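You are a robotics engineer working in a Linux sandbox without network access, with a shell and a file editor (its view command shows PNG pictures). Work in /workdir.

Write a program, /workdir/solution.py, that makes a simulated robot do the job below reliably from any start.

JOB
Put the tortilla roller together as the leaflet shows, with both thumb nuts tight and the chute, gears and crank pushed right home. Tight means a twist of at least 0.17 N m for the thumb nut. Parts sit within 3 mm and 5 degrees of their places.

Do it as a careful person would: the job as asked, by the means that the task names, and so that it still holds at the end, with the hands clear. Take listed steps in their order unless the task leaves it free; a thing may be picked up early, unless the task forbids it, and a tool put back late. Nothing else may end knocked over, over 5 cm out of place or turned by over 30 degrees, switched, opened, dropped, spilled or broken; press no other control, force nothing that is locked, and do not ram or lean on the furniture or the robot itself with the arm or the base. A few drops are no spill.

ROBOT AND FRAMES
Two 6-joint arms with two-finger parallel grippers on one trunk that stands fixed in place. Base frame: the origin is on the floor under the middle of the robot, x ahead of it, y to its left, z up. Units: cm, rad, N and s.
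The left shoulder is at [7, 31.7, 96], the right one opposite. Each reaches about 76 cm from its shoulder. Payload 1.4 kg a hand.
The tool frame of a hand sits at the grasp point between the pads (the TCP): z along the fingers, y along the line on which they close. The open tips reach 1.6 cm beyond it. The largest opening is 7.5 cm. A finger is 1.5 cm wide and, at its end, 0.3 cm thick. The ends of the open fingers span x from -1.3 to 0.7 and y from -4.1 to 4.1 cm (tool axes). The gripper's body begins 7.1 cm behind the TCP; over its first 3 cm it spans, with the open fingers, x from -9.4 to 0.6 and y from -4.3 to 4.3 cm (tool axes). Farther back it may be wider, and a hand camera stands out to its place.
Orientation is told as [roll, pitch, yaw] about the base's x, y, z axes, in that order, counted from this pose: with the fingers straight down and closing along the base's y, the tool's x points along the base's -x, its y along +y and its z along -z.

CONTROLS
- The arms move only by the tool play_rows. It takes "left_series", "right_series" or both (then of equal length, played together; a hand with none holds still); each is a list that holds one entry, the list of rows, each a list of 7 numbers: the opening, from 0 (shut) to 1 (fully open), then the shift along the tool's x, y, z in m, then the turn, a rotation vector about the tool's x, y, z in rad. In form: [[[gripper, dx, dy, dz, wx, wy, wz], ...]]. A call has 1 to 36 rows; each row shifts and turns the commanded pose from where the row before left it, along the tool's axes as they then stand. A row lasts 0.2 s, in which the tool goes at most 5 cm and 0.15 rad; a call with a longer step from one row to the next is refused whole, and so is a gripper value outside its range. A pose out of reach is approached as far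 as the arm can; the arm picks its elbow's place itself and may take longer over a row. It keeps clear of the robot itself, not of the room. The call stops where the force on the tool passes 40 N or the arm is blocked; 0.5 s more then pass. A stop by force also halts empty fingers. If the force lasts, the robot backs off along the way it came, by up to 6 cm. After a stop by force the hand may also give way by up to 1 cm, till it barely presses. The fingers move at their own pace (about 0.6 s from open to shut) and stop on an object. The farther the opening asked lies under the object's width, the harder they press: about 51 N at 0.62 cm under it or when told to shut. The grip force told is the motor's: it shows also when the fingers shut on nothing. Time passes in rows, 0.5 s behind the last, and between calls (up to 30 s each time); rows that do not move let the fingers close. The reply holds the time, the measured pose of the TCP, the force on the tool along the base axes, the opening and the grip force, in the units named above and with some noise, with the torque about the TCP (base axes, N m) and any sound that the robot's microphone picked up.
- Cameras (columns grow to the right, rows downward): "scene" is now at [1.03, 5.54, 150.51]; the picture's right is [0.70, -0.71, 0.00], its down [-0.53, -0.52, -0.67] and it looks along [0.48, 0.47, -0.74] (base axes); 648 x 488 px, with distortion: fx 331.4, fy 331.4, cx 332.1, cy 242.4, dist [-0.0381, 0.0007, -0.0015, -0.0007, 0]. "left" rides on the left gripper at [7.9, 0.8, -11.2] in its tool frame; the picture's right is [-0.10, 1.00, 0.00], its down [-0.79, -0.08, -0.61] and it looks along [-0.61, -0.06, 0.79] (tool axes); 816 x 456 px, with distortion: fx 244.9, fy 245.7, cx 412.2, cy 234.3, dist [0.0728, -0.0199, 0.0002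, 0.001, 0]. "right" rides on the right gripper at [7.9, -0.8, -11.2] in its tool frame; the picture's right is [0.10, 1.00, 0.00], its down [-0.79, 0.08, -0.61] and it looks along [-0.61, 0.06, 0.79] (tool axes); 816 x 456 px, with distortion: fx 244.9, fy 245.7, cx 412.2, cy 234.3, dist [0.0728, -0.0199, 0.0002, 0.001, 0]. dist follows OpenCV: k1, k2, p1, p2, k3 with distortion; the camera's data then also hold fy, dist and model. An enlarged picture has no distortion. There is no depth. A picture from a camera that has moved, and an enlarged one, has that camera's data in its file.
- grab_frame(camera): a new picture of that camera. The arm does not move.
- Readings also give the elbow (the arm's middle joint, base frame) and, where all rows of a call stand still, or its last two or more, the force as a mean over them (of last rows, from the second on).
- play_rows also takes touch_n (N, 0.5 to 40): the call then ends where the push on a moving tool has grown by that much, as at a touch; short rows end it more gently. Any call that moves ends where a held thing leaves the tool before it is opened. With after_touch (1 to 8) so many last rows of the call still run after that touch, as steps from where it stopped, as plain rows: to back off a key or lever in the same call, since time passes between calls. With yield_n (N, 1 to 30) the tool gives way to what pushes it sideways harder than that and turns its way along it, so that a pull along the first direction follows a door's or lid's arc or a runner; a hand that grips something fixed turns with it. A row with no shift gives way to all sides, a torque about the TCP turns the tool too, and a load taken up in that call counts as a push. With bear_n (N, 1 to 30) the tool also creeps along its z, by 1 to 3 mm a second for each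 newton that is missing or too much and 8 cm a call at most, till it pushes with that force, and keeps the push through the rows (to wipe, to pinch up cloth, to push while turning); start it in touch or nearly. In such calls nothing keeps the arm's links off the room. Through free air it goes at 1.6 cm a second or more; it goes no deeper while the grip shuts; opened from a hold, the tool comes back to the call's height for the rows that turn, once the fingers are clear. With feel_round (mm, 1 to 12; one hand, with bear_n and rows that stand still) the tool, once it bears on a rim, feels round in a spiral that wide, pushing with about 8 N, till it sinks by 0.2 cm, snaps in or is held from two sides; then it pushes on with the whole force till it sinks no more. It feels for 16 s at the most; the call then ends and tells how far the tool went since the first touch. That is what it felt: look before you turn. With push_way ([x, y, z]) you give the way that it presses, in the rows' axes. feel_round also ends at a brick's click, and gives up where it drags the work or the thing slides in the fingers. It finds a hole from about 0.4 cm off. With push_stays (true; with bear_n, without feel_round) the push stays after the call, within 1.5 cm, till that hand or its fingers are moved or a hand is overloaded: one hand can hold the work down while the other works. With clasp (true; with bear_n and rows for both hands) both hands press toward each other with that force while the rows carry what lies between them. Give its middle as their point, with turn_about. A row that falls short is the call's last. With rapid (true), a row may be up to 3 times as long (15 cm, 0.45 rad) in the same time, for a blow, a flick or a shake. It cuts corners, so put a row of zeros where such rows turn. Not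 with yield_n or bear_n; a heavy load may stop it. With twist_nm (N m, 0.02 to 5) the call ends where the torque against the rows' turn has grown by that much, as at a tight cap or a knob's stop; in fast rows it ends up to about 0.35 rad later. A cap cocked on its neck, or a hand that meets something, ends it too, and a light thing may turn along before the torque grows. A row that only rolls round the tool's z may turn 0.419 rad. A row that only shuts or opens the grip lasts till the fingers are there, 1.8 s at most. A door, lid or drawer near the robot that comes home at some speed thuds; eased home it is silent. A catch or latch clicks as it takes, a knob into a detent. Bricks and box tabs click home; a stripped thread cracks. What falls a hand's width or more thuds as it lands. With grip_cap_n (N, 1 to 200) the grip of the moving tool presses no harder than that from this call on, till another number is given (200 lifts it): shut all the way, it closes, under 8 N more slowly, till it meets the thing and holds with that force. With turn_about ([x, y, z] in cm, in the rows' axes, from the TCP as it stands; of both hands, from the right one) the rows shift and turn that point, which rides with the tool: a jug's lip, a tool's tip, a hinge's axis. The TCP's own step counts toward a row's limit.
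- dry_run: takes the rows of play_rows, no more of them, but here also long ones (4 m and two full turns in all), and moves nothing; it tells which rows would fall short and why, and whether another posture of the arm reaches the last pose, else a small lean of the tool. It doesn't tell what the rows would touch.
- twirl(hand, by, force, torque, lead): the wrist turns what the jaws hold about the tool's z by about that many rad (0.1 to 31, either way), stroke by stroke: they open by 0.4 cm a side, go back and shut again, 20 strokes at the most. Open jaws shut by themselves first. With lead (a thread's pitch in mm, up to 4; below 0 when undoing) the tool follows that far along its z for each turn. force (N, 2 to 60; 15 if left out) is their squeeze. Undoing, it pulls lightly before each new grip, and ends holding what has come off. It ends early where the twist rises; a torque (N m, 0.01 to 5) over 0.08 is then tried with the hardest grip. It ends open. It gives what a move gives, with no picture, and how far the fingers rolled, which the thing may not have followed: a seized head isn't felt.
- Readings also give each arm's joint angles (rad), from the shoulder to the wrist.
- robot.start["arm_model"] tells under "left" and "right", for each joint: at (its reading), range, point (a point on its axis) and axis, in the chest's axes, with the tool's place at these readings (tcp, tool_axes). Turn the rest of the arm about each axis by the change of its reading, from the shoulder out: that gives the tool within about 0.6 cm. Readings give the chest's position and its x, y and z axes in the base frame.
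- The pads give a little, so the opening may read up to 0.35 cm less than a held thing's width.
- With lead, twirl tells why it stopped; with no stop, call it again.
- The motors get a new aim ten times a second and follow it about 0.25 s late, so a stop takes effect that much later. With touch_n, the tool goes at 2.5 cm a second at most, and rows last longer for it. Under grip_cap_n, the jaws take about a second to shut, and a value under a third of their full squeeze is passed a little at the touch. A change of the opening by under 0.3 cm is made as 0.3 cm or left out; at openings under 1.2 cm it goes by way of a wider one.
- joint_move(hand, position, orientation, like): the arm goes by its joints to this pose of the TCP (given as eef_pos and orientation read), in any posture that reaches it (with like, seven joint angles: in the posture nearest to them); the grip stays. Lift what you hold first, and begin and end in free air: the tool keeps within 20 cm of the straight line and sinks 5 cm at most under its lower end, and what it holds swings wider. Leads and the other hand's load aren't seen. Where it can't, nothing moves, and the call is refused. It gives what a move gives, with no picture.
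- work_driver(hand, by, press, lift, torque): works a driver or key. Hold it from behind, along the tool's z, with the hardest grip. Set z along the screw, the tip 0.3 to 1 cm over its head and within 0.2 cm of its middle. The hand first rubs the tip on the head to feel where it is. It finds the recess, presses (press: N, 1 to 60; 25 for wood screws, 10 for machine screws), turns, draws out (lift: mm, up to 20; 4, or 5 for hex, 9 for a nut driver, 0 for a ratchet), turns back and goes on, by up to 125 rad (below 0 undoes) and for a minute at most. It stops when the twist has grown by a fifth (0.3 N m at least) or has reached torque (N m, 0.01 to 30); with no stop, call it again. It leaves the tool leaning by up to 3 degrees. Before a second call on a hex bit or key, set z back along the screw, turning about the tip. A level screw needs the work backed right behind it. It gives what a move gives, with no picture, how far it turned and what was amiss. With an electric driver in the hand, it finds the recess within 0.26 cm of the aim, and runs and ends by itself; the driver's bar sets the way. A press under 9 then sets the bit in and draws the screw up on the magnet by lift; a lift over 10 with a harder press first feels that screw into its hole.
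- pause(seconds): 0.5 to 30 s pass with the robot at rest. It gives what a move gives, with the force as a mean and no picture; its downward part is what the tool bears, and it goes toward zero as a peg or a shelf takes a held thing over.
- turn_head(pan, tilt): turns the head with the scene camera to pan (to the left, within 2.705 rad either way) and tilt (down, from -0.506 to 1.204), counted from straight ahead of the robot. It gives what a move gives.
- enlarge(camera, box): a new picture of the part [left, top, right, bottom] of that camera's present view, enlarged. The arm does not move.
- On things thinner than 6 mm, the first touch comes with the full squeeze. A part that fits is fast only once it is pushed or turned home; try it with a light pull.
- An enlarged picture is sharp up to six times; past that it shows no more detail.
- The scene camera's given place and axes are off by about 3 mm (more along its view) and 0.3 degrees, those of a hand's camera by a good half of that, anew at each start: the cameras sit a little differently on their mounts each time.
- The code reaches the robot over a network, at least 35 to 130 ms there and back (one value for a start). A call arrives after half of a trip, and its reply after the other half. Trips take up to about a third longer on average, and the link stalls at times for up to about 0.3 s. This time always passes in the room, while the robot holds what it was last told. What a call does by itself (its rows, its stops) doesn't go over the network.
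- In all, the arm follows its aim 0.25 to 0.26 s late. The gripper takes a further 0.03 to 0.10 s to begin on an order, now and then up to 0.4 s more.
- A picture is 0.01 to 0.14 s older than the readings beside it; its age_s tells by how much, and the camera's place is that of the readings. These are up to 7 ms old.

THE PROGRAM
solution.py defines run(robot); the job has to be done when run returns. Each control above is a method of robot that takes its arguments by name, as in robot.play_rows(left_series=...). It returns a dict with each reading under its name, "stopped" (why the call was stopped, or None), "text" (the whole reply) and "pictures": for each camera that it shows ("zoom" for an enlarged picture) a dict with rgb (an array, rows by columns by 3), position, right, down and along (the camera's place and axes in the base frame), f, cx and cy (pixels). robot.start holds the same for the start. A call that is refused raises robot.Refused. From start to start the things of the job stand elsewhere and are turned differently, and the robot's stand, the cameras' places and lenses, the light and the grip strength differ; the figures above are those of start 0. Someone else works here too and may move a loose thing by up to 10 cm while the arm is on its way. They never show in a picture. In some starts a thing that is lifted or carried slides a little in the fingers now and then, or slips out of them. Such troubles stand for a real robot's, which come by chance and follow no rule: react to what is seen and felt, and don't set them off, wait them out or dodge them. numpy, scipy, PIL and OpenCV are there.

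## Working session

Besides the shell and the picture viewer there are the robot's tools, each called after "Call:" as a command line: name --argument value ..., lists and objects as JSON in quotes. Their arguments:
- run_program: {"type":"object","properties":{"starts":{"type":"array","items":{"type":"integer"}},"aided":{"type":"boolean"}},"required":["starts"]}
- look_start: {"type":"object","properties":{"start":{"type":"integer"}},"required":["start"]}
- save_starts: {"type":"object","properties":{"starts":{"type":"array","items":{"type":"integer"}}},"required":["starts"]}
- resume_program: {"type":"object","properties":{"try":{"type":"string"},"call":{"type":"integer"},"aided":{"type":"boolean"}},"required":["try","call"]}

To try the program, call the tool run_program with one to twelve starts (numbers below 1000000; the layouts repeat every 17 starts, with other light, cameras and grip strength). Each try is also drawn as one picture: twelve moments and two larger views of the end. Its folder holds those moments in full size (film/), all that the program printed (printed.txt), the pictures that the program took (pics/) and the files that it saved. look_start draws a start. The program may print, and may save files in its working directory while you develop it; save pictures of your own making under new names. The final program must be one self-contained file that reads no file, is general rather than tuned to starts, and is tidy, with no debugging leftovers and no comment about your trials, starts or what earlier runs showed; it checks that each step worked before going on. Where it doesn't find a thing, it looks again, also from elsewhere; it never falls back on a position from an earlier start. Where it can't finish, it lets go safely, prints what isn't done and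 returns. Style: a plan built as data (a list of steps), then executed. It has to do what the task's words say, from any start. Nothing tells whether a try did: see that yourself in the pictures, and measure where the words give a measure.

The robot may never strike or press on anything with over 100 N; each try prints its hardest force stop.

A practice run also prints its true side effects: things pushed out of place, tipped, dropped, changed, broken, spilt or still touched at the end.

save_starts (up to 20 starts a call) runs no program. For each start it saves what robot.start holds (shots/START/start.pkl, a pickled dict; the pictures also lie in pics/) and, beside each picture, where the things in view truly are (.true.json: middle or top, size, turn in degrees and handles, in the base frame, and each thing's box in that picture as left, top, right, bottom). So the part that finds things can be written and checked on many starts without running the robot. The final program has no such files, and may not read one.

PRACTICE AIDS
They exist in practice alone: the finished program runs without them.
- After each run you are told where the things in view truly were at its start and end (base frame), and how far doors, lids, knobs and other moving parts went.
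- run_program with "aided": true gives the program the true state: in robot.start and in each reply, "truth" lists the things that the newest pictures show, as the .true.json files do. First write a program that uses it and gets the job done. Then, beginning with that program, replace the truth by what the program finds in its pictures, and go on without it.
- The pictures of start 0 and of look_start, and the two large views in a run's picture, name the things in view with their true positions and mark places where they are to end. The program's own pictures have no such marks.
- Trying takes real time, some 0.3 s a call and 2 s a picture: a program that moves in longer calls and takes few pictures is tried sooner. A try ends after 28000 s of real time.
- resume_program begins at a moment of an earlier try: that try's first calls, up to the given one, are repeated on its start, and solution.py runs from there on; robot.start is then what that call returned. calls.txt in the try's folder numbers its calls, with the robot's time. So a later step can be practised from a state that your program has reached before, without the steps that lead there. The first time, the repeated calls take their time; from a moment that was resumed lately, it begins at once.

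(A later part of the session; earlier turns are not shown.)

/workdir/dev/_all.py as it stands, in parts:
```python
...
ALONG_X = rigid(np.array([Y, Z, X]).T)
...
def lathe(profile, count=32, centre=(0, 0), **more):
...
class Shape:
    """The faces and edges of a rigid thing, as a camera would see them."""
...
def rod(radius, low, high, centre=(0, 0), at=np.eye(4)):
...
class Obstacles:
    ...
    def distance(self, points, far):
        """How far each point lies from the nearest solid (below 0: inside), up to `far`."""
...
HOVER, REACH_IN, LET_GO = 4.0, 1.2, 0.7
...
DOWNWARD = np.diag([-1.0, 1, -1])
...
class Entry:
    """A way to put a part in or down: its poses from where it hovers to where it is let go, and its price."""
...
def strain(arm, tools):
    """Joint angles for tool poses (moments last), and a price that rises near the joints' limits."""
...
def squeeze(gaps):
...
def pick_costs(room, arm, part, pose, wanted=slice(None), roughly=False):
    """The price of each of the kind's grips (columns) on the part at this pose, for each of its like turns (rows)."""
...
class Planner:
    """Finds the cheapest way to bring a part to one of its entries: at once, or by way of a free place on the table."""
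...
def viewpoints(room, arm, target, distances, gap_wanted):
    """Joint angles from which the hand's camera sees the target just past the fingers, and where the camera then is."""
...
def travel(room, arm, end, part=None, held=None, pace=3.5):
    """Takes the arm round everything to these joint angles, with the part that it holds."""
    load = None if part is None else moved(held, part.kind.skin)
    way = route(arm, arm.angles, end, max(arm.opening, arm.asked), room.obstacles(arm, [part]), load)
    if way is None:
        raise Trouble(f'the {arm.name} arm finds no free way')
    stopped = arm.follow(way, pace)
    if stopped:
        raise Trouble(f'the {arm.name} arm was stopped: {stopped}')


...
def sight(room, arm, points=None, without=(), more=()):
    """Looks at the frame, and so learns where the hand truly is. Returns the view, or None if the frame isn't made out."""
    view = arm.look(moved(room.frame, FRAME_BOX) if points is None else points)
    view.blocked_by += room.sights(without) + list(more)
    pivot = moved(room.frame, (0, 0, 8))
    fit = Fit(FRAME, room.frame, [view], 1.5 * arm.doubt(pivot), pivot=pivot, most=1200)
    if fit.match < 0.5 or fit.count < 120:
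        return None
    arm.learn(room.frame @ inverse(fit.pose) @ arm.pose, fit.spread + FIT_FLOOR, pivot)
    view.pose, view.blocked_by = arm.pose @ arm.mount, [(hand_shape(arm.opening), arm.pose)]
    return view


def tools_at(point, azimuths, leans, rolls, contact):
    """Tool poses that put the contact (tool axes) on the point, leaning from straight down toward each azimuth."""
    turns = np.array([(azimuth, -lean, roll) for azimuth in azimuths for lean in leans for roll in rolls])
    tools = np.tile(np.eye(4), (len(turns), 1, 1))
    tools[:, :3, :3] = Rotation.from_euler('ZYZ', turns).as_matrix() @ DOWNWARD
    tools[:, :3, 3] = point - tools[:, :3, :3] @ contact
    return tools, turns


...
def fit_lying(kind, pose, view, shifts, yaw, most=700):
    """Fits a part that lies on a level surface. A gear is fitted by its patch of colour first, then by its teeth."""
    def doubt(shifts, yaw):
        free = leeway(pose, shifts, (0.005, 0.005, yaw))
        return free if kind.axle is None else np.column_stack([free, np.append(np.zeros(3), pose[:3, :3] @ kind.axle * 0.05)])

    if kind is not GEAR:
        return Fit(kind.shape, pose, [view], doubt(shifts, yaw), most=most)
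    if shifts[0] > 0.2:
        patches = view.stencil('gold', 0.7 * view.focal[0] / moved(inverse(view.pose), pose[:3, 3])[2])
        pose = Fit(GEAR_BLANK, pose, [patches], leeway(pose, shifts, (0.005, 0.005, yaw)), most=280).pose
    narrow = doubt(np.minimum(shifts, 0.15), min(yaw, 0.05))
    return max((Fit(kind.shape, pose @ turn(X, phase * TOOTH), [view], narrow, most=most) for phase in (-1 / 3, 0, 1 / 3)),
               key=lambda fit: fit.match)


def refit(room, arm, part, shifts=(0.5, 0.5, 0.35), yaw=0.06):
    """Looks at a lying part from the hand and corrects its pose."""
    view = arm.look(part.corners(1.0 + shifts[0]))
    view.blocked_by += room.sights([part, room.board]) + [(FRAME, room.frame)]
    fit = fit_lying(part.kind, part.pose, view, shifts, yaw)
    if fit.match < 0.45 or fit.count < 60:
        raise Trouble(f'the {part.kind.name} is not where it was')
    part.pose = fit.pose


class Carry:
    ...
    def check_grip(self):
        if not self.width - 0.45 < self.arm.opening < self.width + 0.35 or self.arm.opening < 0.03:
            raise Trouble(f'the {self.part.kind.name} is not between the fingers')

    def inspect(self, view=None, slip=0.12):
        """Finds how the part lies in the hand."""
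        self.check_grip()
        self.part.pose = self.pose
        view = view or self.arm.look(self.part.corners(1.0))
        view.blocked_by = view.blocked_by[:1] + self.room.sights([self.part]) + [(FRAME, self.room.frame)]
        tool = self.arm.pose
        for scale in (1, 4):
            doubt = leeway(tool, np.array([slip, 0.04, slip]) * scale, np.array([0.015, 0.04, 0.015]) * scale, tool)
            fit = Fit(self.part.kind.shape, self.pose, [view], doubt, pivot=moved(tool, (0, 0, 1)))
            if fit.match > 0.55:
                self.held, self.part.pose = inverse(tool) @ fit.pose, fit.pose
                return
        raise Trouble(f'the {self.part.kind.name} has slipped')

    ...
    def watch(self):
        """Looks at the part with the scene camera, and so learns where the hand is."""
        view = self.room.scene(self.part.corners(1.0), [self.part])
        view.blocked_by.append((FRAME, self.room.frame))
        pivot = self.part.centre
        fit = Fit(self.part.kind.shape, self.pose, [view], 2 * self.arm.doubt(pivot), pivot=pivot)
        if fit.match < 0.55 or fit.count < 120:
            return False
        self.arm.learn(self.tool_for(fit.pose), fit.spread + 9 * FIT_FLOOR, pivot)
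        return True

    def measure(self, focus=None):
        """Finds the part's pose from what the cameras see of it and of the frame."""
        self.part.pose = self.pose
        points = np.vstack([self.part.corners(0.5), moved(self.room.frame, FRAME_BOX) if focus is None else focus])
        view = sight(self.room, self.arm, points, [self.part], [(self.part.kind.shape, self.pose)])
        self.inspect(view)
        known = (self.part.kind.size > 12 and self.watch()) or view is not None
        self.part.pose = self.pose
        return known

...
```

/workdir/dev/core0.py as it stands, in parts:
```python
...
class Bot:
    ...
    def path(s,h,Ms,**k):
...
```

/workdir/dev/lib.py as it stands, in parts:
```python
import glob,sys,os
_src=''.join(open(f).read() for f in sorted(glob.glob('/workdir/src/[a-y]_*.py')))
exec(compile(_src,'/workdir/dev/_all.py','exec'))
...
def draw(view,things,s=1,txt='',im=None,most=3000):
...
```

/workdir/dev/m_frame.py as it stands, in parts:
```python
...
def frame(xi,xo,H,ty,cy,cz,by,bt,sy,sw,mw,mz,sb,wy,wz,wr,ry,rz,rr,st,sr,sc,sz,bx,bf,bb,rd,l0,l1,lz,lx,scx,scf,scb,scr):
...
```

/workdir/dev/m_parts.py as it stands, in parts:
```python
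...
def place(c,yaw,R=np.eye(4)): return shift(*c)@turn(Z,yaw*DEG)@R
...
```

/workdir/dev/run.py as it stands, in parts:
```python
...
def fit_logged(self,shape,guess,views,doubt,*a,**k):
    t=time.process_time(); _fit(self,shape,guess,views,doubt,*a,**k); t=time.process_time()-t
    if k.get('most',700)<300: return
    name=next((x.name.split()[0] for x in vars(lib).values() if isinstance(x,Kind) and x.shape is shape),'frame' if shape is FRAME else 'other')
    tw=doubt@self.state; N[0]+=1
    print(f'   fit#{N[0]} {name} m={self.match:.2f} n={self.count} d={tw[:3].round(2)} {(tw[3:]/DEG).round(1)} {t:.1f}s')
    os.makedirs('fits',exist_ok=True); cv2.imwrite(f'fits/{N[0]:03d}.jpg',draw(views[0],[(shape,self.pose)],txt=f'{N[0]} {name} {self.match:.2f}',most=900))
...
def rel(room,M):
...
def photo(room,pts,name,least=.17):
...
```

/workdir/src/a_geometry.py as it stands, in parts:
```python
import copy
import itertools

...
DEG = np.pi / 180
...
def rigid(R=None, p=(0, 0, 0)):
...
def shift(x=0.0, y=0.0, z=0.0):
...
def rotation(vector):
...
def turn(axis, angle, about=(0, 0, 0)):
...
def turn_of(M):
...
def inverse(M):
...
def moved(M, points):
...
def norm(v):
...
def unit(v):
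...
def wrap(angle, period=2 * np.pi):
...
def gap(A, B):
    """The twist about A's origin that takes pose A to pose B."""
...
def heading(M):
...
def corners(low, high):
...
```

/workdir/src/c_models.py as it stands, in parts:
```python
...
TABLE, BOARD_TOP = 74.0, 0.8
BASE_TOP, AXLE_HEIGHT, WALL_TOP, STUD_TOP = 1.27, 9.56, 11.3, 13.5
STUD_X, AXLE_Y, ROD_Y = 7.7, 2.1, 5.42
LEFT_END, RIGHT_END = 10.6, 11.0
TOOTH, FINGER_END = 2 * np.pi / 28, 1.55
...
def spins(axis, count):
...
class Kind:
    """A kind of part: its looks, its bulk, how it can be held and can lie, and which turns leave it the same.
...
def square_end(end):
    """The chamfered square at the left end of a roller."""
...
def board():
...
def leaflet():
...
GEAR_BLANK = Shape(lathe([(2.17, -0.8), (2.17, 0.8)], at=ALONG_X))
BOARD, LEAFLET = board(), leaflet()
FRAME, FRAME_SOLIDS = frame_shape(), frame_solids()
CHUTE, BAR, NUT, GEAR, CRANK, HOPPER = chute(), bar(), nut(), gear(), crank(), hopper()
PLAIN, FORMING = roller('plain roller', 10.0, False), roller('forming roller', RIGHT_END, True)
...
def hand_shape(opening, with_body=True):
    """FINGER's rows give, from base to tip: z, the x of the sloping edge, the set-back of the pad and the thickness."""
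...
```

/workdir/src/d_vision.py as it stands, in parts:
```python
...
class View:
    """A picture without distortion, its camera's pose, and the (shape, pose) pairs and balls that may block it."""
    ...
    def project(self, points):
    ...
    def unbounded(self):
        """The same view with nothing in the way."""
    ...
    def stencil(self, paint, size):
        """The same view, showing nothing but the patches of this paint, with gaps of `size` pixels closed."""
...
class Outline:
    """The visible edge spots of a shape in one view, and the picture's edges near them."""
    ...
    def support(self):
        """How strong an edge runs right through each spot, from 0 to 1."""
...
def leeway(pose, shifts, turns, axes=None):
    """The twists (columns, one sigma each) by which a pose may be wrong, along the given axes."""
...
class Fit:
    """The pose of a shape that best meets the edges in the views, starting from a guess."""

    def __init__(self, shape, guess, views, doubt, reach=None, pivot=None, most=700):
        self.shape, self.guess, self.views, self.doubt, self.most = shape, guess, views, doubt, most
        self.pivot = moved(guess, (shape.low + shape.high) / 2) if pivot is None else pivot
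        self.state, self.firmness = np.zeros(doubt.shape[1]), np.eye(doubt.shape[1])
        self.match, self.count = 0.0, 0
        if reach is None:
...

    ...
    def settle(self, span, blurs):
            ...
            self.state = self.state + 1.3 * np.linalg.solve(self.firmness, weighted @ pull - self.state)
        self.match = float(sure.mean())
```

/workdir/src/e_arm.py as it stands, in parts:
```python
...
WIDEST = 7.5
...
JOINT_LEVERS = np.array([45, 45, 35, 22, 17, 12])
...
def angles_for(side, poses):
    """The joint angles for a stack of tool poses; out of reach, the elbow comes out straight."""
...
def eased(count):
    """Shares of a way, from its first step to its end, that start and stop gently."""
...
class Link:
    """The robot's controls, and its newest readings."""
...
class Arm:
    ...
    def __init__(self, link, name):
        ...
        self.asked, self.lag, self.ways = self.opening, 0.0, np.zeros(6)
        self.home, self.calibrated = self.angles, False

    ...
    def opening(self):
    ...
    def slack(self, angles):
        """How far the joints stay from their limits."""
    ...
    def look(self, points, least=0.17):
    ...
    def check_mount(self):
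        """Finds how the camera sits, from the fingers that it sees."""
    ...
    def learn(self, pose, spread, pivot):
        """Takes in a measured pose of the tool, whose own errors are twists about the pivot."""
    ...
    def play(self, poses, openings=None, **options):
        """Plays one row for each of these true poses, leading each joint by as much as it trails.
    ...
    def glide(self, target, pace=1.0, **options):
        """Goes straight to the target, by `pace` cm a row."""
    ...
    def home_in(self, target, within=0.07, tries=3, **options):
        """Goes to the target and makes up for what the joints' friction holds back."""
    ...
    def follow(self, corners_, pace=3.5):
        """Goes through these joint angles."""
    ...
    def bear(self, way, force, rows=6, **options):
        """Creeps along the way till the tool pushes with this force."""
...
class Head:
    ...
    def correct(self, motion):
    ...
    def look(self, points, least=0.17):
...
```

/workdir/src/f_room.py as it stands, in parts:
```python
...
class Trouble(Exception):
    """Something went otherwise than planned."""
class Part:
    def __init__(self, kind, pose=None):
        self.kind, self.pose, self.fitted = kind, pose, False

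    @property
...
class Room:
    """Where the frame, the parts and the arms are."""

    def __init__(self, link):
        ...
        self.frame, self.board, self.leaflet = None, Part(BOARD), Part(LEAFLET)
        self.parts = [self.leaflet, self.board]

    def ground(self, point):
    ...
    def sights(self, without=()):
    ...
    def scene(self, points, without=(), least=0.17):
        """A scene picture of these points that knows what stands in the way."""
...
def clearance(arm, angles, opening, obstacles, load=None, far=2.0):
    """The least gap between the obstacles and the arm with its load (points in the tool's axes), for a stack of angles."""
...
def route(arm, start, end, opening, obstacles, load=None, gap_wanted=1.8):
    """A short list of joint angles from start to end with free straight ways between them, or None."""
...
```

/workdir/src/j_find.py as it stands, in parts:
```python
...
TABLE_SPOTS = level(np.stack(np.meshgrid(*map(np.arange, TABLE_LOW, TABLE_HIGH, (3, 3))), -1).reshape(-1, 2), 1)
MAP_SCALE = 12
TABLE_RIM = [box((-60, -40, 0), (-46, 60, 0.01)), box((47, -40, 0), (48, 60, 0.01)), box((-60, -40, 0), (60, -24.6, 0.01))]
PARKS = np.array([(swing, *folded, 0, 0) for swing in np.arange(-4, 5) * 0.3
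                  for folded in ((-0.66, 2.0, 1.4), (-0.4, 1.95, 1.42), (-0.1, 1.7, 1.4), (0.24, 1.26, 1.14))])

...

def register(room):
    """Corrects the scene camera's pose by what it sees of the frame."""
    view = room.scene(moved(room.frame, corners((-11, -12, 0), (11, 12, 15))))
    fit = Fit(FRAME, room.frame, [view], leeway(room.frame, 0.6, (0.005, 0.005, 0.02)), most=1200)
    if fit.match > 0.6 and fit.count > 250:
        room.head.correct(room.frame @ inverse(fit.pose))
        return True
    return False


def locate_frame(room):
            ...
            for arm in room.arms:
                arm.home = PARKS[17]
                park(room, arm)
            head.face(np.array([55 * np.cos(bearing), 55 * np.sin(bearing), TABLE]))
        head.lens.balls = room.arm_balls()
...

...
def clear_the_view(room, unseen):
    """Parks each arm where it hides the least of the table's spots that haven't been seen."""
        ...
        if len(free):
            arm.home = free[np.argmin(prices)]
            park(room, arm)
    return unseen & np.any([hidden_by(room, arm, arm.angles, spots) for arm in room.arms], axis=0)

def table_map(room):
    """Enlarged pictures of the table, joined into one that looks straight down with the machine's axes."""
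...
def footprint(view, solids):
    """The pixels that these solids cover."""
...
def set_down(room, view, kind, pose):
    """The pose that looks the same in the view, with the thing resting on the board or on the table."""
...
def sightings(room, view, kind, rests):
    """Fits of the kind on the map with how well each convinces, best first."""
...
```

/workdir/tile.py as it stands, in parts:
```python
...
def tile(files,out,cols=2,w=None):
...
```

```bash
cd /workdir; python - <<'E'
import re
def sub(f,a,b,n=1):
    s=open(f).read(); assert s.count(a)>=1,(f,a); open(f,'w').write(s.replace(a,b) if n==0 else s.replace(a,b,n))
sub('src/a_geometry.py','import copy\n','import collections\nimport copy\n')
sub('src/d_vision.py',"self.match, self.count = 0.0, 0","self.match, self.weakest, self.count = 0.0, 0.0, 0")
sub('src/d_vision.py',"""        self.match = float(sure.mean())""","""        across = np.concatenate([o.across for o in outlines])
        self.match = float(sure.mean())
        self.weakest = np.linalg.eigvals(np.linalg.solve(across.T @ across + np.eye(2), across.T * sure @ across)).real.min()""")
sub('src/d_vision.py','''    """The pose of a shape that best meets the edges in the views, starting from a guess."""''','''    """The pose of a shape that best meets the edges in the views, starting from a guess.
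    `match` is the share of its outline that is met, `weakest` that share in the direction where it is least."""''')
sub('src/e_arm.py',"self.home, self.calibrated = self.angles, False","self.home = self.angles")
sub('src/f_room.py',"""        self.kind, self.pose, self.fitted = kind, pose, False
""","""        self.kind, self.pose, self.slot = kind, pose, None
        self.tumbled, self.missed_at = False, []
""")
sub('src/f_room.py',"""        self.parts = [self.leaflet, self.board]
""","""        self.parts = [self.leaflet, self.board, *map(Part, (CHUTE, HOPPER, PLAIN, FORMING, CRANK, BAR, BAR, GEAR, GEAR, NUT, NUT))]
        self.hands, self.carry, self.done = [], None, set()

    def part_in(self, slot):
        return next((part for part in self.parts if part.slot == slot.name), None)
""")
sub('src/f_room.py','"""Where the frame, the parts and the arms are."""','"""Where the frame, the parts and the arms are; `hands` are the arms that are ready for work."""')
E
cat > src/i_hands.py <<'E'


# ---------------------------------------------------------------- handling parts

FRAME_BOX = corners((-9, -8, 3), (9, 8, 14))
FIT_FLOOR = np.diag(np.array([0.012] * 3 + [0.0006] * 3) ** 2)


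def travel(room, arm, end, pace=3.5):
    """Takes the arm round everything to these joint angles, with the part that it holds."""
    carry = room.carry if room.carry and room.carry.arm is arm else None
    load = carry and moved(carry.held, carry.part.kind.skin)
    way = route(arm, arm.angles, end, max(arm.opening, arm.asked), room.obstacles(arm, [carry and carry.part]), load)
    if way is None:
        raise Trouble(f'the {arm.name} arm finds no free way')
    stopped = arm.follow(way, pace)
    if stopped:
        raise Trouble(f'the {arm.name} arm was stopped: {stopped}')


def park(room, but=None):
    for arm in room.arms:
        if arm is not but and norm(arm.angles - arm.home) > 0.1:
            travel(room, arm, arm.home)


def go_to(room, arm, tool):
    park(room, arm)
    travel(room, arm, angles_for(arm.side, tool))


def sight(room, arm, points=None, without=(), more=()):
    """Looks at the frame, and so learns where the hand truly is. Returns the view, or None if the frame isn't made out."""
    view = arm.look(moved(room.frame, FRAME_BOX) if points is None else points)
    view.blocked_by += room.sights(without) + list(more)
    pivot = moved(room.frame, (0, 0, 8))
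    fit = Fit(FRAME, room.frame, [view], 1.5 * arm.doubt(pivot), pivot=pivot, most=1200)
    if fit.match < 0.5 or fit.count < 120:
        return None
    arm.learn(room.frame @ inverse(fit.pose) @ arm.pose, fit.spread + FIT_FLOOR, pivot)
    view.pose, view.blocked_by = arm.pose @ arm.mount, [(hand_shape(arm.opening), arm.pose)]
    return view


def close_up(room, arm, points, without):
    view = arm.look(points)
    view.blocked_by += room.sights([room.board, *without]) + [(FRAME, room.frame)]
    return view


def tools_at(point, azimuths, leans, rolls, contact):
    """Tool poses that put the contact (tool axes) on the point, leaning from straight down toward each azimuth."""
    turns = np.array([(azimuth, -lean, roll) for azimuth in azimuths for lean in leans for roll in rolls])
    tools = np.tile(np.eye(4), (len(turns), 1, 1))
    tools[:, :3, :3] = Rotation.from_euler('ZYZ', turns).as_matrix() @ DOWNWARD
    tools[:, :3, 3] = point - tools[:, :3, :3] @ contact
    return tools


def effort(arm, angles):
    return np.linalg.norm((angles - arm.angles) * JOINT_LEVERS, axis=1) / 60 + 0.1 / arm.slack(angles)


def calibrate(room, arm):
    """Shows the frame to the hand's camera in a few unlike postures; tells whether it was made out in enough of them."""
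    arm.check_mount()
    tried, seen = [], 0
    for _ in range(8):
        options = viewpoints(room, arm, moved(room.frame, (0, 0, 7)), (28, 34) if seen else (32, 40), 4 if seen else 6)[0]
        if not len(options) or seen == 4:
            break
        price = effort(arm, options)
        for angles in tried:
            price += 4 * np.exp(-np.linalg.norm((options - angles) * [2, 2, 2, 1.5, 1.5, 0.8], axis=1))
        travel(room, arm, options[np.argmin(price)])
        tried.append(arm.angles)
        seen += sight(room, arm) is not None
    return seen >= 3


def calibrate_arms(room):
    for arm in room.arms:
        park(room, arm)
        if arm not in room.hands and calibrate(room, arm):
            room.hands.append(arm)
    if not room.hands:
        raise Trouble('neither hand makes out the frame')


def look_from(room, target, price_of, distances=(18, 22), arms=None):
    """Takes a hand's camera to where it sees the target freely, from a direction with a low price. Returns the arm."""
    obstacles, offers = room.obstacles(None), []
    for arm in arms or room.hands:
        angles, eyes = viewpoints(room, arm, target, distances, 2.5)
        if len(angles):
            ways = (eyes - target) / np.linalg.norm(eyes - target, axis=1, keepdims=True)
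            gaps = obstacles.distance(target + ways[:, None] * np.arange(3, 16.0)[:, None], 1.0).min(1)
            prices = effort(arm, angles) + price_of(ways) + 5 * (1 - np.maximum(gaps, 0))
            offers.append((prices.min(), arm, angles[prices.argmin()]))
    if not offers:
        raise Trouble('no hand can look there')
    _, arm, angles = min(offers, key=lambda offer: offer[0])
    park(room, arm)
    arm.asked = WIDEST
    travel(room, arm, angles)
    return arm


def fit_lying(kind, pose, view, shifts, yaw, most=700):
    """Fits a part that lies on a level surface. A gear is fitted by its patch of colour first, then by its teeth."""
    def doubt(shifts, yaw):
        free = leeway(pose, shifts, (0.005, 0.005, yaw))
        return free if kind.axle is None else np.column_stack([free, np.append(np.zeros(3), pose[:3, :3] @ kind.axle * 0.05)])

    if kind is not GEAR:
        return Fit(kind.shape, pose, [view], doubt(shifts, yaw), most=most)
    if shifts[0] > 0.2:
        patches = view.stencil('gold', 0.7 * view.focal[0] / moved(inverse(view.pose), pose[:3, 3])[2])
        pose = Fit(GEAR_BLANK, pose, [patches], leeway(pose, shifts, (0.005, 0.005, yaw)), most=280).pose
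    narrow = doubt(np.minimum(shifts, 0.15), min(yaw, 0.05))
    return max((Fit(kind.shape, pose @ turn(X, phase * TOOTH), [view], narrow, most=most) for phase in (-1 / 3, 0, 1 / 3)),
               key=lambda fit: fit.match)


def end_match(kind, pose, view):
    """How well the two tips of a roller show where they would be with it lying this way round."""
    lengthwise, scores = unit(np.subtract(*view.project(moved(pose, (X, -X))))), []
    for spin in np.arange(12) * np.pi / 24:
        outline = Outline(kind.shape, pose @ turn(X, spin), view, 2500)
        x = outline.points[:, 0]
        tips = ((x < kind.shape.low[0] + 0.15) | (x > kind.shape.high[0] - 0.15)) & (np.abs(outline.across @ lengthwise) > 0.6)
        scores.append(outline.support()[tips].sum() / (tips.sum() + 3) if tips.any() else 0)
    return np.mean(np.sort(scores)[-4:])


def right_way_round(kind, pose, view, margin=0.0):
    other = turn(Z, np.pi, pose[:3, 3]) @ pose
    return other if end_match(kind, other, view) > end_match(kind, pose, view) + margin else pose


def refit(room, arm, part, shifts=(0.5, 0.5, 0.35), yaw=0.06):
    """Looks at a lying part from the hand and corrects its pose. Returns the view."""
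    view = close_up(room, arm, part.corners(1.0 + shifts[0]), [part])
    fit = fit_lying(part.kind, part.pose, view, shifts, yaw)
    if fit.match < 0.65 or fit.weakest < 0.45:
        wider = fit_lying(part.kind, part.pose, view, (1.2, 1.2, 0.3), 0.15)
        fit = wider if wider.match > fit.match + 0.05 else fit
    if fit.match < 0.5 or fit.weakest < 0.3 or fit.count < 60:
        part.missed_at.append(part.centre)
        raise Trouble(f'the {part.kind.name} is not where it was')
    part.pose = fit.pose
    return view


class Carry:
    """A part in a hand. `lay` is where it was picked up, `anchor` how it lay in the fingers since it last slid."""

    def __init__(self, room, part, hold):
        self.room, self.part, self.arm, self.width, self.firm = room, part, hold.arm, hold.width, hold.firm
        self.lay, self.match = part.pose @ hold.same, 0.7
        self.held = self.anchor = inverse(hold.grip)

    @property
    def pose(self):
        return self.arm.pose @ self.held

    def tool_for(self, pose):
        return pose @ inverse(self.held)

    def gripping(self):
        return self.width < 0.5 or self.width - 0.6 < self.arm.opening < self.width + 0.5

    def inspect(self, view=None, slip=0.12):
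        """Finds how the part lies in the hand."""
        if not self.gripping():
            raise Trouble(f'the {self.part.kind.name} is not between the fingers')
        self.part.pose = self.pose
        view = view or self.arm.look(self.part.corners(1.0))
        view.blocked_by = view.blocked_by[:1] + self.room.sights([self.part, self.room.board]) + [(FRAME, self.room.frame)]
        tool, best = self.arm.pose, None
        askew = 0.015 if self.firm else 0.1
        for scale in (1, 3, 8):
            doubt = leeway(tool, np.array([slip, 0.04, slip]) * scale, np.array([askew, 0.04, askew]) * scale, tool)
            fit = Fit(self.part.kind.shape, tool @ self.anchor, [view], doubt, pivot=moved(tool, (0, 0, 1)))
            if best is None or fit.match + fit.weakest > best.match + best.weakest + 0.08:
                best, slid = fit, scale > 1
            if best.match > self.match - 0.07 and best.weakest > 0.45:
                break
        if best.match < 0.45 or best.weakest < 0.25 or best.count < 40:
            raise Trouble(f'the {self.part.kind.name} has slipped')
        self.held, self.part.pose, self.match = inverse(tool) @ best.pose, best.pose, best.match
        if slid:
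            self.anchor = self.held

    def bring(self, pose):
        travel(self.room, self.arm, angles_for(self.arm.side, self.tool_for(pose)), 2.5)

    def watch(self):
        """Looks at the part with the scene camera, and so learns where the hand is."""
        view = self.room.scene(self.part.corners(1.0), [self.part])
        view.blocked_by.append((FRAME, self.room.frame))
        pivot = self.part.centre
        fit = Fit(self.part.kind.shape, self.pose, [view], 2 * self.arm.doubt(pivot), pivot=pivot)
        if fit.match < 0.55 or fit.count < 120:
            return False
        self.arm.learn(self.tool_for(fit.pose), fit.spread + 9 * FIT_FLOOR, pivot)
        return True

    def measure(self):
        """Finds the part's pose from what the cameras see of it and of the frame."""
        self.part.pose = self.pose
        points = np.vstack([self.part.corners(0.5), moved(self.room.frame, FRAME_BOX)])
        view = sight(self.room, self.arm, points, [self.part], [(self.part.kind.shape, self.pose)])
        self.inspect(view)
        known = (self.part.kind.size > 12 and self.watch()) or view is not None
        self.part.pose = self.pose
        return known

    def align(self, pose, within=0.08):
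        for _ in range(4):
            known = self.measure()
            miss = gap(self.pose, pose)
            if known and norm(miss[:3]) < within and norm(miss[3:]) * max(self.part.kind.size, 6) < 3 * within:
                return
            self.arm.home_in(self.tool_for(pose), within * 0.8)

    def lead(self, pose, touch=10):
        """Takes the part slowly to the pose, unless it meets something."""
        self.arm.glide(self.tool_for(pose), 0.4, touch_n=touch)

    def short_of(self, pose, way):
        return float((pose[:3, 3] - self.pose[:3, 3]) @ way)

    def press(self, way, force, **options):
        self.arm.bear(way, force, **options)
        self.arm.bear(way, 1, 4)

    def let_go(self):
        self.part.pose, self.room.carry = self.pose, None
        self.arm.grip(self.width + LET_GO)
        self.arm.glide(self.arm.pose @ shift(z=-3), 0.6)


def hover(room, planner):
    """Takes a hand over the lying part and makes sure of its place. Returns the hold to take."""
    part = planner.part
    for _ in range(3):
        hold, believed = planner.hold(room.hands), part.pose
        if hold is None:
            break
        arm, tool = hold.arm, believed @ hold.same @ hold.grip @ shift(z=-HOVER)
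        wide = min(hold.width + 3, WIDEST)
        arm.asked = wide if clearance(arm, angles_for(arm.side, tool), wide, room.obstacles(None)) > 0.7 else hold.width + REACH_IN
        go_to(room, arm, tool)
        if norm(part.centre - room.frame[:3, 3]) < 22:
            sight(room, arm)
        view = refit(room, arm, part)
        if part.kind in (PLAIN, FORMING):
            part.pose = right_way_round(part.kind, part.pose, view, 0.1)
        hold = planner.hold([arm], arm.pose)
        if hold is not None and norm(gap(tool, part.pose @ hold.same @ hold.grip @ shift(z=-HOVER)) * [1, 1, 1, 5, 5, 5]) < 2.5:
            return hold
    raise Trouble(f'no hand can take the {part.kind.name}')


def pick(room, planner):
    part, hold = planner.part, hover(room, planner)
    arm, grip = hold.arm, hold.same @ hold.grip
    arm.asked = hold.width + REACH_IN
    arm.glide(part.pose @ grip @ shift(z=-2))
    refit(room, arm, part, (0.15, 0.15, 0.15), 0.02)
    arm.home_in(part.pose @ grip @ shift(z=-1.5), 0.1, 1)
    arm.home_in(part.pose @ grip, 0.08, 2, pace=0.5)
    arm.grip(0)
    room.carry = carry = Carry(room, part, hold)
    arm.glide(shift(z=1.5 if hold.firm else 0.4) @ arm.pose, 0.5)
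    carry.inspect(slip=0.2)
    carry.anchor, part.missed_at = carry.held, []
    return carry


def put_down(carry, entry):
    if carry.firm:
        carry.bring(entry.poses[0])
        carry.inspect()
    for pose in entry.poses[1:]:
        carry.arm.glide(carry.tool_for(pose), 0.6)
    carry.let_go()
    carry.part.pose = shift(z=TABLE - moved(entry.poses[-1], carry.part.kind.skin)[:, 2].min()) @ entry.poses[-1]
E
python - <<'E'
def sub(f,a,b,n=1):
    s=open(f).read(); assert s.count(a)>=1,(f,a); open(f,'w').write(s.replace(a,b) if n==0 else s.replace(a,b,n))
f='/workdir/src/j_find.py'
sub(f,'''def register(room):
    """Corrects the scene camera's pose by what it sees of the frame."""
    view = room.scene(moved(room.frame, corners((-11, -12, 0), (11, 12, 15))))
    fit = Fit(FRAME, room.frame, [view], leeway(room.frame, 0.6, (0.005, 0.005, 0.02)), most=1200)
    if fit.match > 0.6 and fit.count > 250:
        room.head.correct(room.frame @ inverse(fit.pose))
        return True
    return False
''','''def register(room, doubt=0.6, more=np.zeros((0, 3))):
    """Corrects the scene camera's pose by what it sees of the frame. Returns the view, or None."""
    view = room.scene(np.vstack([moved(room.frame, corners((-11, -10, 0), (11, 10, 14))), more]))
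    fit = Fit(FRAME, room.frame, [view], leeway(room.frame, doubt, np.array([0.01, 0.01, 0.035]) * doubt), most=1200)
    if fit.match < 0.55 or fit.count < 200:
        return None
    room.head.correct(room.frame @ inverse(fit.pose))
    view.pose = room.frame @ inverse(fit.pose) @ view.pose
    return view
''')
sub(f,'''                arm.home = PARKS[17]
                park(room, arm)
''','''                arm.home = PARKS[17]
            park(room)
''')
sub(f,'''            arm.home = free[np.argmin(prices)]
            park(room, arm)
''','''            arm.home = free[np.argmin(prices)]
            park(room, next(other for other in room.arms if other is not arm))
''')
open(f,'a').write('''

def look_for(room, view, kinds, leniency):
    """Gives the missing parts of these kinds, which look alike on the map, the places that convince."""
    missing = [part for part in room.parts if part.kind in kinds and part.pose is None]
    if not missing:
        return
    kind, poses = kinds[0], []
    rests = kind.rests if kind in (CRANK, GEAR) or any(part.tumbled for part in missing) else kind.rests[:1]
    missed = [spot for part in missing for spot in part.missed_at]
    found = [(score * 0.85 ** sum(norm(moved(fit.pose, kind.middle) - spot) < 1 for spot in missed), fit.pose)
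             for score, fit in sightings(room, view, kind, rests)]
    for score, pose in sorted(found, key=lambda entry: -entry[0]):
        apart = all(norm(moved(pose, kind.middle) - moved(other, kind.middle)) > 2.1 for other in poses)
        if score > leniency * CONVINCING.get(kind, 0.57) and apart and len(poses) < len(missing):
            poses.append(pose)
    if kind is PLAIN:
        def shade(pose):
            return np.median(view.smooth.sum(2)[footprint(view, [rod(1.7, -6, 6, at=pose @ ALONG_X)]) > 0])

        poses.sort(key=shade, reverse=True)
        if len(poses) == 1 and shade(poses[0]) < 1.07 * np.median(view.smooth.sum(2)):
            missing.reverse()
        poses = [right_way_round(part.kind, pose, view) for part, pose in zip(missing, poses)]
    for part, pose in zip(missing, poses):
        part.pose = pose


def survey(room):
    """Finds all loose things; where one doesn't show, looks again with the arms parked elsewhere."""
    unseen = np.ones(len(TABLE_SPOTS), bool)
    loose = [part for part in room.parts if part.slot is None]
    for attempt, leniency in enumerate((1, 1, 0.85)):
        unseen = clear_the_view(room, unseen)
        if attempt == 0:
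            for part in loose:
                part.pose = None
        register(room)
        view = table_map(room)
        for kinds in SEARCH_ORDER:
            look_for(room, view, kinds, leniency)
        for part in loose[2:]:
            part.pose = None if part.pose is None else set_down(room, view, part.kind, part.pose)
        if all(part.pose is not None for part in loose):
            return
''')
sub(f,"MAP_SCALE = 12\n","""MAP_SCALE = 12
SEARCH_ORDER = [(LEAFLET,), (BOARD,), (CHUTE,), (HOPPER,), (PLAIN, FORMING), (CRANK,), (BAR,), (GEAR,), (NUT,)]
CONVINCING = {BOARD: 0.3, NUT: 0.68, GEAR: 0.5}
""")
sub('/workdir/src/c_models.py',"BOARD, LEAFLET = board(), leaflet()","""STUB = Shape(lathe([(0.6, -8.6), (0.6, -8.5)], 24, at=ALONG_X), square_end(LEFT_END)[0])
BOARD, LEAFLET = board(), leaflet()""")
E
cat > src/k_steps.py <<'E'


# ---------------------------------------------------------------- the ways in: poses to pass, and how to seat the part

def chute_entries(goal):
    return [Entry([goal @ shift(0, y, z) for y, z in ((-13.8, 1.7), (-8.9, 1.7), (-5.4, 1.3), (-5.4, 0))])]


def roller_entries(goal):
    return [Entry([shift(z=z) @ goal for z in (4.35, *np.linspace(2.65, drop, 5))], 1.5 * drop) for drop in np.arange(6) * 0.3]


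def bar_entries(goal):
    return [Entry([shift(z=z) @ goal for z in (3.5, 2.5, 1.2, 0)])]


def nut_entries(goal):
    return [Entry([shift(z=z) @ goal for z in (2.7, 1.6, 0.6)])]


def gear_entries(goal):
    return [Entry([goal @ shift(-out) for out in (3.6, 2.5, 1.5, short)], cost) for short, cost in ((0, 0), (0.45, 1.5), (0.85, 2.5))]


def crank_entries(goal):
    return [Entry([goal @ M @ shift(out) for out in (4.2, 2.8, 1.8, short)], short + 1 - (goal @ M)[2, 2])
            for short in (0, 0.5, 1.0) for M in spins(X, 4)]


def hopper_entries(goal):
    return [Entry([shift(z=z) @ goal for z in (5.2, 2.5, 1.2, 0)])]


def seat_chute(carry, poses, way):
    carry.lead(poses[1], 15)
    carry.align(poses[1], 0.15)
    for pose in poses[2:]:
        carry.lead(pose, 12)
    carry.measure()
    return carry.short_of(poses[-1], way) < 1 and carry.short_of(poses[-1], -Z) < 0.6


def seat_roller(carry, poses, way):
    carry.arm.home_in(carry.tool_for(poses[1]), 0.06, pace=0.5)
    for _ in range(2):
        carry.lead(poses[-1])
        carry.measure()
        ends = moved(carry.pose, (STUD_X * X, -STUD_X * X))[:, 2]
        if ends.max() < min(poses[-1][2, 3] + 0.6, TABLE + WALL_TOP + 0.1):
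            return True
    return False


def seat_firmly(carry, poses, way):
    """Feeds the part in along the way; where it meets a rim, it feels round for the opening."""
    carry.align(poses[1], 0.06)
    carry.lead(poses[2], 7)
    if carry.short_of(poses[2], way) > 0.3:
        carry.press(way, 10, rows=3, feel_round=4)
    if 0.15 < carry.short_of(poses[-1], way) < carry.short_of(poses[-1], way) - carry.short_of(poses[2], way) + 0.4:
        carry.arm.glide(shift(*way * carry.short_of(poses[-1], way)) @ carry.arm.pose, 0.3, touch_n=9)
    if carry.short_of(poses[-1], way) > 0.3:
        carry.press(way, 10, rows=3, feel_round=4)
    carry.measure()
    return carry.short_of(poses[-1], way) < 0.35


def seat_nut(carry, poses, way):
    arm = carry.arm
    carry.align(poses[1], 0.06)
    arm.bear(way, 4, 10)
    if carry.short_of(poses[-1], way) > 0.3:
        arm.bear(way, 8, 3, feel_round=3)
    carry.measure()
    if carry.short_of(poses[-1], way) > 0.3:
        return False
    start = [turn(Z, -0.1 * k, carry.pose[:3, 3]) @ arm.pose for k in range(1, 6)]
    angles = angles_for(arm.side, np.array(start))
    free = (arm.slack(angles) > 0.03) & (clearance(arm, angles, arm.opening, carry.room.obstacles(arm, [carry.part])) > 0.05)
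    if free[0]:
        arm.play(start[:np.cumprod(free).sum()])
    return True


# ---------------------------------------------------------------- the steps

def home_of(room, slot, pose=None):
    """The slot's place, turned as the given pose is about the axis that the part may turn on."""
    home = room.frame @ shift(*slot.place)
    if pose is None:
        return home
    if slot.kind.axle is None and slot.shaft is None:
        return min(home @ slot.kind.alike, key=lambda M: norm(gap(M, pose)[3:]))
    axle = Z if slot.kind is NUT else X
    if (home[:3, :3] @ axle) @ (pose[:3, :3] @ axle) < 0 and slot.kind is GEAR:
        home = home @ turn(Z, np.pi)
    return home @ turn(axle, turn_of(inverse(home) @ pose) @ axle)


def gauge(room, slot):
    """How far from home the part in this slot sits, as the scene camera sees it with the arms parked."""
    part, out = room.part_in(slot), room.frame[:3, :3] @ slot.out
    home = home_of(room, slot, part.pose)
    park(room)
    view = register(room, 0.2, part.corners(1.0))
    if view is None:
        raise Trouble('the frame is not made out')
    view.blocked_by = room.sights([part]) + [(FRAME, room.frame)]

    def best(poses, spin):
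        shifts = 0.05 + 0.15 * np.abs(slot.out) + 0.08 * X
        doubt = leeway(home, shifts, (spin, 0.006, 0.006), room.frame)
        return max((Fit(part.kind.shape, pose, [view], doubt, pivot=pose[:3, 3], most=500) for pose in poses), key=lambda fit: fit.match)

    turns = {CRANK: np.arange(-6, 7) * 0.2, GEAR: np.arange(-1, 2) * TOOTH / 3}.get(part.kind, [0])
    believed = shift(*out * ((part.pose - home)[:3, 3] @ out)) @ home
    spin = 0.08 if part.kind is CRANK else 0.03 if slot.shaft else 0.006
    home = home_of(room, slot, best([believed @ turn(X, angle) for angle in turns], spin).pose)
    fit = best([shift(*out * far) @ home for far in np.arange(0, slot.loose + 1, 0.45)], spin)
    far = float((fit.pose - home)[:3, 3] @ out)
    if fit.match < 0.45 or far > slot.loose:
        part.slot, part.tumbled = None, True
        raise Trouble(f'the {part.kind.name} is not in its place')
    part.pose = shift(*out * far) @ home_of(room, slot, fit.pose)
    return far


def read_square(room, slot, attempt):
    """Looks closely at the square end of the roller that takes this slot's part. Returns how far it is turned."""
    axle, side = home_of(room, slot.shaft), np.sign(slot.place[0])
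    wanted = room.frame[:3, :3] @ unit((side * (0.85, 0.5, 0.7)[attempt % 3], -0.35, (0.45, 0.75, 0.6)[attempt % 3]))
    target = moved(axle, side * 9.8 * X)
    arm = look_from(room, target, lambda ways: -5 * ways @ wanted)
    sight(room, arm)
    view = close_up(room, arm, target + corners((-2, -2, -1), (2, 2, 1)), [room.part_in(slot.shaft)])
    stub = axle if side < 0 else axle @ shift(RIGHT_END - LEFT_END) @ turn(Z, np.pi)
    doubt = leeway(axle, (0.15, 0.06, 0.06), (0.12, 0.004, 0.004), axle)
    fit = max((Fit(STUB, stub @ turn(X, k * np.pi / 12), [view], doubt) for k in range(6)), key=lambda fit: fit.match)
    if fit.match < 0.5:
        raise Trouble('the end of the roller is not made out')
    across = fit.pose[:3, 1] @ axle[:3, :3]
    return np.arctan2(across[2], across[1])


def read_hole(room, part):
    """Looks at the gear's face and finds how its square hole is turned."""
    for steep in (0.75, 0.55, 0.9):
        arm = look_from(room, part.centre, lambda ways: 5 * np.abs(np.abs(ways @ part.pose[:3, 0]) - steep))
        view = refit(room, arm, part)
        poses, scores = part.pose @ np.array(spins(X, 28)[:7]), []
        for pose in poses:
            outline = Outline(GEAR.shape, pose, view, 4000)
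            hole = np.linalg.norm(outline.points[:, 1:], axis=1) < 0.8
            scores.append(outline.support()[hole].sum() / (hole.sum() + 3))
        if max(scores) > max(0.35, 1.15 * sorted(scores)[-2]):
            part.pose = poses[np.argmax(scores)]
            return
    raise Trouble('the hole of the gear is not made out')


def choose_part(room, slot):
    """The loose part of the slot's kind that is easiest to take."""
    def price(part):
        grip = min(pick_costs(room, arm, part, part.pose).min() for arm in room.hands)
        return min(grip, 20) + 0.05 * norm(part.centre - home_of(room, slot)[:3, 3])

    parts = [part for part in room.parts if part.kind is slot.kind and part.slot is None and part.pose is not None]
    if not parts:
        raise Trouble(f'no {slot.kind.name} is to be seen')
    return min(parts, key=price)


def put_in(room, slot):
    """Fetches a part and seats it in the slot, setting it down on the way where it needs another grip."""
    part, way, misses = choose_part(room, slot), -room.frame[:3, :3] @ slot.out, 0
    for _ in range(8):
        if room.carry is None:
            goal = home_of(room, slot) @ turn(X, read_square(room, slot, misses) if slot.shaft else 0)
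            if part.kind is GEAR:
                read_hole(room, part)
            planner, misses_here = Planner(room, part, slot.entries(goal)), 0
            pick(room, planner)
        carry = room.carry
        entry = planner.entry(carry, rest_first=misses_here == 2)
        if entry is None:
            raise Trouble(f'the {part.kind.name} cannot be brought in with this grip')
        if not entry.final:
            put_down(carry, entry)
            continue
        carry.bring(entry.poses[0])
        carry.align(entry.poses[0], 0.12)
        if slot.seat(carry, entry.poses, way):
            carry.let_go()
            part.slot = slot.name
            gauge(room, slot)
            return
        misses, misses_here = misses + 1, misses_here + 1
        for pose in entry.poses[1::-1]:
            carry.arm.glide(carry.tool_for(pose), 0.6)
    raise Trouble(f'the {part.kind.name} does not go in')


def reach_to_push(room, part, tools, opening, way, far):
    """Takes the fingertips just short of the part with the best of these tool poses. Returns the arm and that pose."""
    stages = np.stack([shift(*way * share) @ tools for share in (-2, -0.7, far / 2, far)], 1)
    around = room.obstacles(None, [other for other in room.parts if other is part or other.kind in (PLAIN, FORMING)])
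    offers = []
    for arm in room.hands:
        angles, prices = strain(arm, stages)
        gaps = clearance(arm, angles[:, :2], opening, room.obstacles(None)), clearance(arm, angles[:, 2:], opening, around)
        prices = prices + squeeze(gaps[0].min(1)) + squeeze(gaps[1].min(1))
        offers.append((prices.min(), arm, prices.argmin()))
    price, arm, best = min(offers, key=lambda offer: offer[0])
    if not np.isfinite(price):
        raise Trouble(f'no hand can push the {part.kind.name}')
    arm.asked = opening
    arm.grip(opening)
    go_to(room, arm, stages[best, 0])
    sight(room, arm)
    arm.home_in(stages[best, 1], 0.1)
    return arm, tools[best]


def push_chute(room, part, way, far):
    """Pushes on the chute's slope with the shut fingertips, which slip on a little once it is home."""
    azimuths = heading(room.frame) + np.arange(60, 121, 15) * DEG
    tools = tools_at(moved(part.pose, (0, -5.5, 0.95)), azimuths, np.arange(35, 61, 5) * DEG, [0], np.array([0.6, 0, FINGER_END]))
    arm, tool = reach_to_push(room, part, tools, 0, way, far + 1.3)
    arm.glide(shift(*way * 0.5) @ tool, 0.4)
    arm.glide(shift(*way * (far + 1.3) - Z * (0.15 + 0.04 * far)) @ tool, 0.4, touch_n=15)
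    arm.glide(shift(z=0.5) @ arm.pose @ shift(z=-3), 0.6)


def push_hub(room, part, way, far):
    """Pushes a gear or the crank along its shaft with a fingertip on either side of the hole."""
    face = part.pose[:3, 3] - way * (0.8 if part.kind is GEAR else 2.2)
    downs = [rotation(way * tilt * DEG) @ -Z for tilt in range(-70, 71, 5)]
    tools = np.array([rigid(np.array([way, np.cross(z, way), z]).T, face) @ turn(Y, lean * DEG) @ shift(-0.6, 0, -1.45)
                      for z in downs for lean in (15, 25, 35, 45)])
    arm, tool = reach_to_push(room, part, tools, 1.4, way, far)
    arm.bear(way, 11, 12)
    arm.bear(way, 1, 4)
    arm.glide(shift(*-way * 2) @ arm.pose, 0.6)


def push_home(room, slot):
    part, way = room.part_in(slot), -room.frame[:3, :3] @ slot.out
    for _ in range(3):
        far = max((home_of(room, slot) - part.pose)[:3, 3] @ way, 0)
        (push_chute if part.kind is CHUTE else push_hub)(room, part, way, far)
        part.pose = shift(*way * far) @ part.pose
        if gauge(room, slot) < (0.15 if part.kind is CHUTE else 0.2):
            return
    raise Trouble(f'the {part.kind.name} does not go home')


def best_stroke(room, nut):
    """The arm and the tool poses for the longest clockwise stroke round the nut's axis."""
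    point, obstacles, offers = moved(nut.pose, (0, 0, 1.25)), room.obstacles(None, [nut]), []
    for arm, lean, roll in itertools.product(room.hands, np.arange(0, 56, 5) * DEG, (0, np.pi)):
        azimuths = np.arctan2(point[1] - 30 * arm.side, point[0] - 6) + np.arange(180, -180, -5) * DEG
        tools = tools_at(point, azimuths, [lean], [roll], np.array([-0.1, 0, 1.1]))
        angles = angles_for(arm.side, tools)
        free = arm.slack(angles) > 0.08
        if free.any():
            free[free] = clearance(arm, angles[free], NUT_OPENING, obstacles) > 0.15
            run_ = max(np.split(np.arange(len(free)), np.flatnonzero(~free)), key=len)[1:]
            offers.append((len(run_) - 6 * lean, arm, tools[run_]))
    worth, arm, tools = max(offers, key=lambda offer: offer[0], default=(0, None, None))
    if worth < 4:
        raise Trouble('no hand can turn the nut')
    return arm, tools


def tighten(room, slot):
    """Turns the nut stroke by stroke till it has twice held against the twist."""
    nut, seat = room.part_in(slot), home_of(room, slot)
    arm, stroke = best_stroke(room, nut)
    first, sweep = shift(z=seat[2, 3] - nut.pose[2, 3]) @ stroke[0], (len(stroke) - 1) * 5 * DEG
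    high, turned, stops = nut.pose[2, 3] - seat[2, 3], 0.0, 0

    def arc(start, end):
        shares = eased(int(abs(end - start) / 0.12) + 3)
        return [turn(Z, -angle, seat[:3, 3]) @ shift(z=high) @ first for angle in start + (end - start) * shares]

    arm.asked = NUT_OPENING
    go_to(room, arm, shift(z=high + 2.5) @ first)
    for count in range(int(11 * 2 * np.pi / sweep)):
        if count % 4 == 0:
            sight(room, arm)
            view = close_up(room, arm, nut.corners(1.0), [nut])
            fit = Fit(NUT.shape, shift(z=high) @ seat, [view], leeway(seat, (0.03, 0.03, 0.2), 0.003))
            if fit.match < 0.4:
                break
            high = np.clip((high + fit.pose[2, 3] - seat[2, 3]) / 2, 0, 1)
        nut.pose = shift(z=high) @ seat
        arm.home_in(shift(z=high) @ first, 0.12, 2)
        arm.grip(0)
        if abs(arm.opening - 2.2) > 0.5:
            arm.grip(NUT_OPENING)
            break
        before = arm.pose
        stopped = arm.play(arc(0, sweep), twist_nm=TIGHT if not stops else 1.3 * TIGHT)
        turned = np.clip(-turn_of(arm.pose @ inverse(before))[2], 0, sweep) if stopped else sweep
        arm.grip(NUT_OPENING)
        stops = stops + 1 if stopped and (not stops or turned < 0.8) else int(bool(stopped))
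        high = max(high - 0.1 * turned / (2 * np.pi), 0)
        if stops == 2:
            break
        arm.play(arc(turned, 0))
    arm.glide(shift(z=2.5) @ arm.pose, 0.6)
    if gauge(room, slot) > 0.3 or stops < 2:
        raise Trouble('the nut is not tight')
E
cat > src/z_main.py <<'E'


# ---------------------------------------------------------------- the plan
# A slot gives a part's place in the machine's axes, the way out of it, how far out the part may sit once it is
# let go, the ways in, how to seat the part, and the roller whose square end it goes on.

Slot = collections.namedtuple('Slot', 'name kind place out loose entries seat shaft', defaults=[None])
Step = collections.namedtuple('Step', 'title action slot', defaults=[None])

BASE = Slot('base', CHUTE, (0, -1.1, BASE_TOP), -Y, 6.6, chute_entries, seat_chute)
REAR = Slot('rear', PLAIN, (0, AXLE_Y, AXLE_HEIGHT), Z, 0.4, roller_entries, seat_roller)
FRONT = Slot('front', FORMING, (0, -AXLE_Y, AXLE_HEIGHT), Z, 0.4, roller_entries, seat_roller)
LEFT_WALL = Slot('left wall', BAR, (-STUD_X, 0, 10.3), Z, 0.4, bar_entries, seat_firmly)
RIGHT_WALL = Slot('right wall', BAR, (STUD_X, 0, 10.3), Z, 0.4, bar_entries, seat_firmly)
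LEFT_STUD = Slot('left stud', NUT, (-STUD_X, 0, 12.3), Z, 1.1, nut_entries, seat_nut)
RIGHT_STUD = Slot('right stud', NUT, (STUD_X, 0, 12.3), Z, 1.1, nut_entries, seat_nut)
REAR_SQUARE = Slot('rear square', GEAR, (-9.4, AXLE_Y, AXLE_HEIGHT), -X, 1.7, gear_entries, seat_firmly, REAR)
FRONT_SQUARE = Slot('front square', GEAR, (-9.4, -AXLE_Y, AXLE_HEIGHT), -X, 1.7, gear_entries, seat_firmly, FRONT)
RIGHT_SQUARE = Slot('right square', CRANK, (8.7, -AXLE_Y, AXLE_HEIGHT), X, 1.9, crank_entries, seat_firmly, FRONT)
RODS = Slot('rods', HOPPER, (0, 0, 9.3), Z, 0.3, hopper_entries, seat_firmly)

PLAN = [
    Step('find the frame', locate_frame),
    Step('find the parts', survey),
    Step('learn where the hands truly are', calibrate_arms),
    Step('set the chute on the base', put_in, BASE),
    Step('push the chute home', push_home, BASE),
    Step('lay the plain roller in the rear slots', put_in, REAR),
    Step('lay the forming roller in the front slots', put_in, FRONT),
    Step('put a bearing bar on the left wall', put_in, LEFT_WALL),
    Step('put a bearing bar on the right wall', put_in, RIGHT_WALL),
    Step('start a thumb nut on the left stud', put_in, LEFT_STUD),
    Step('tighten the left thumb nut', tighten, LEFT_STUD),
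    Step('start a thumb nut on the right stud', put_in, RIGHT_STUD),
    Step('tighten the right thumb nut', tighten, RIGHT_STUD),
    Step('put a gear on the plain roller', put_in, REAR_SQUARE),
    Step('push the rear gear home', push_home, REAR_SQUARE),
    Step('put a gear on the forming roller', put_in, FRONT_SQUARE),
    Step('push the front gear home', push_home, FRONT_SQUARE),
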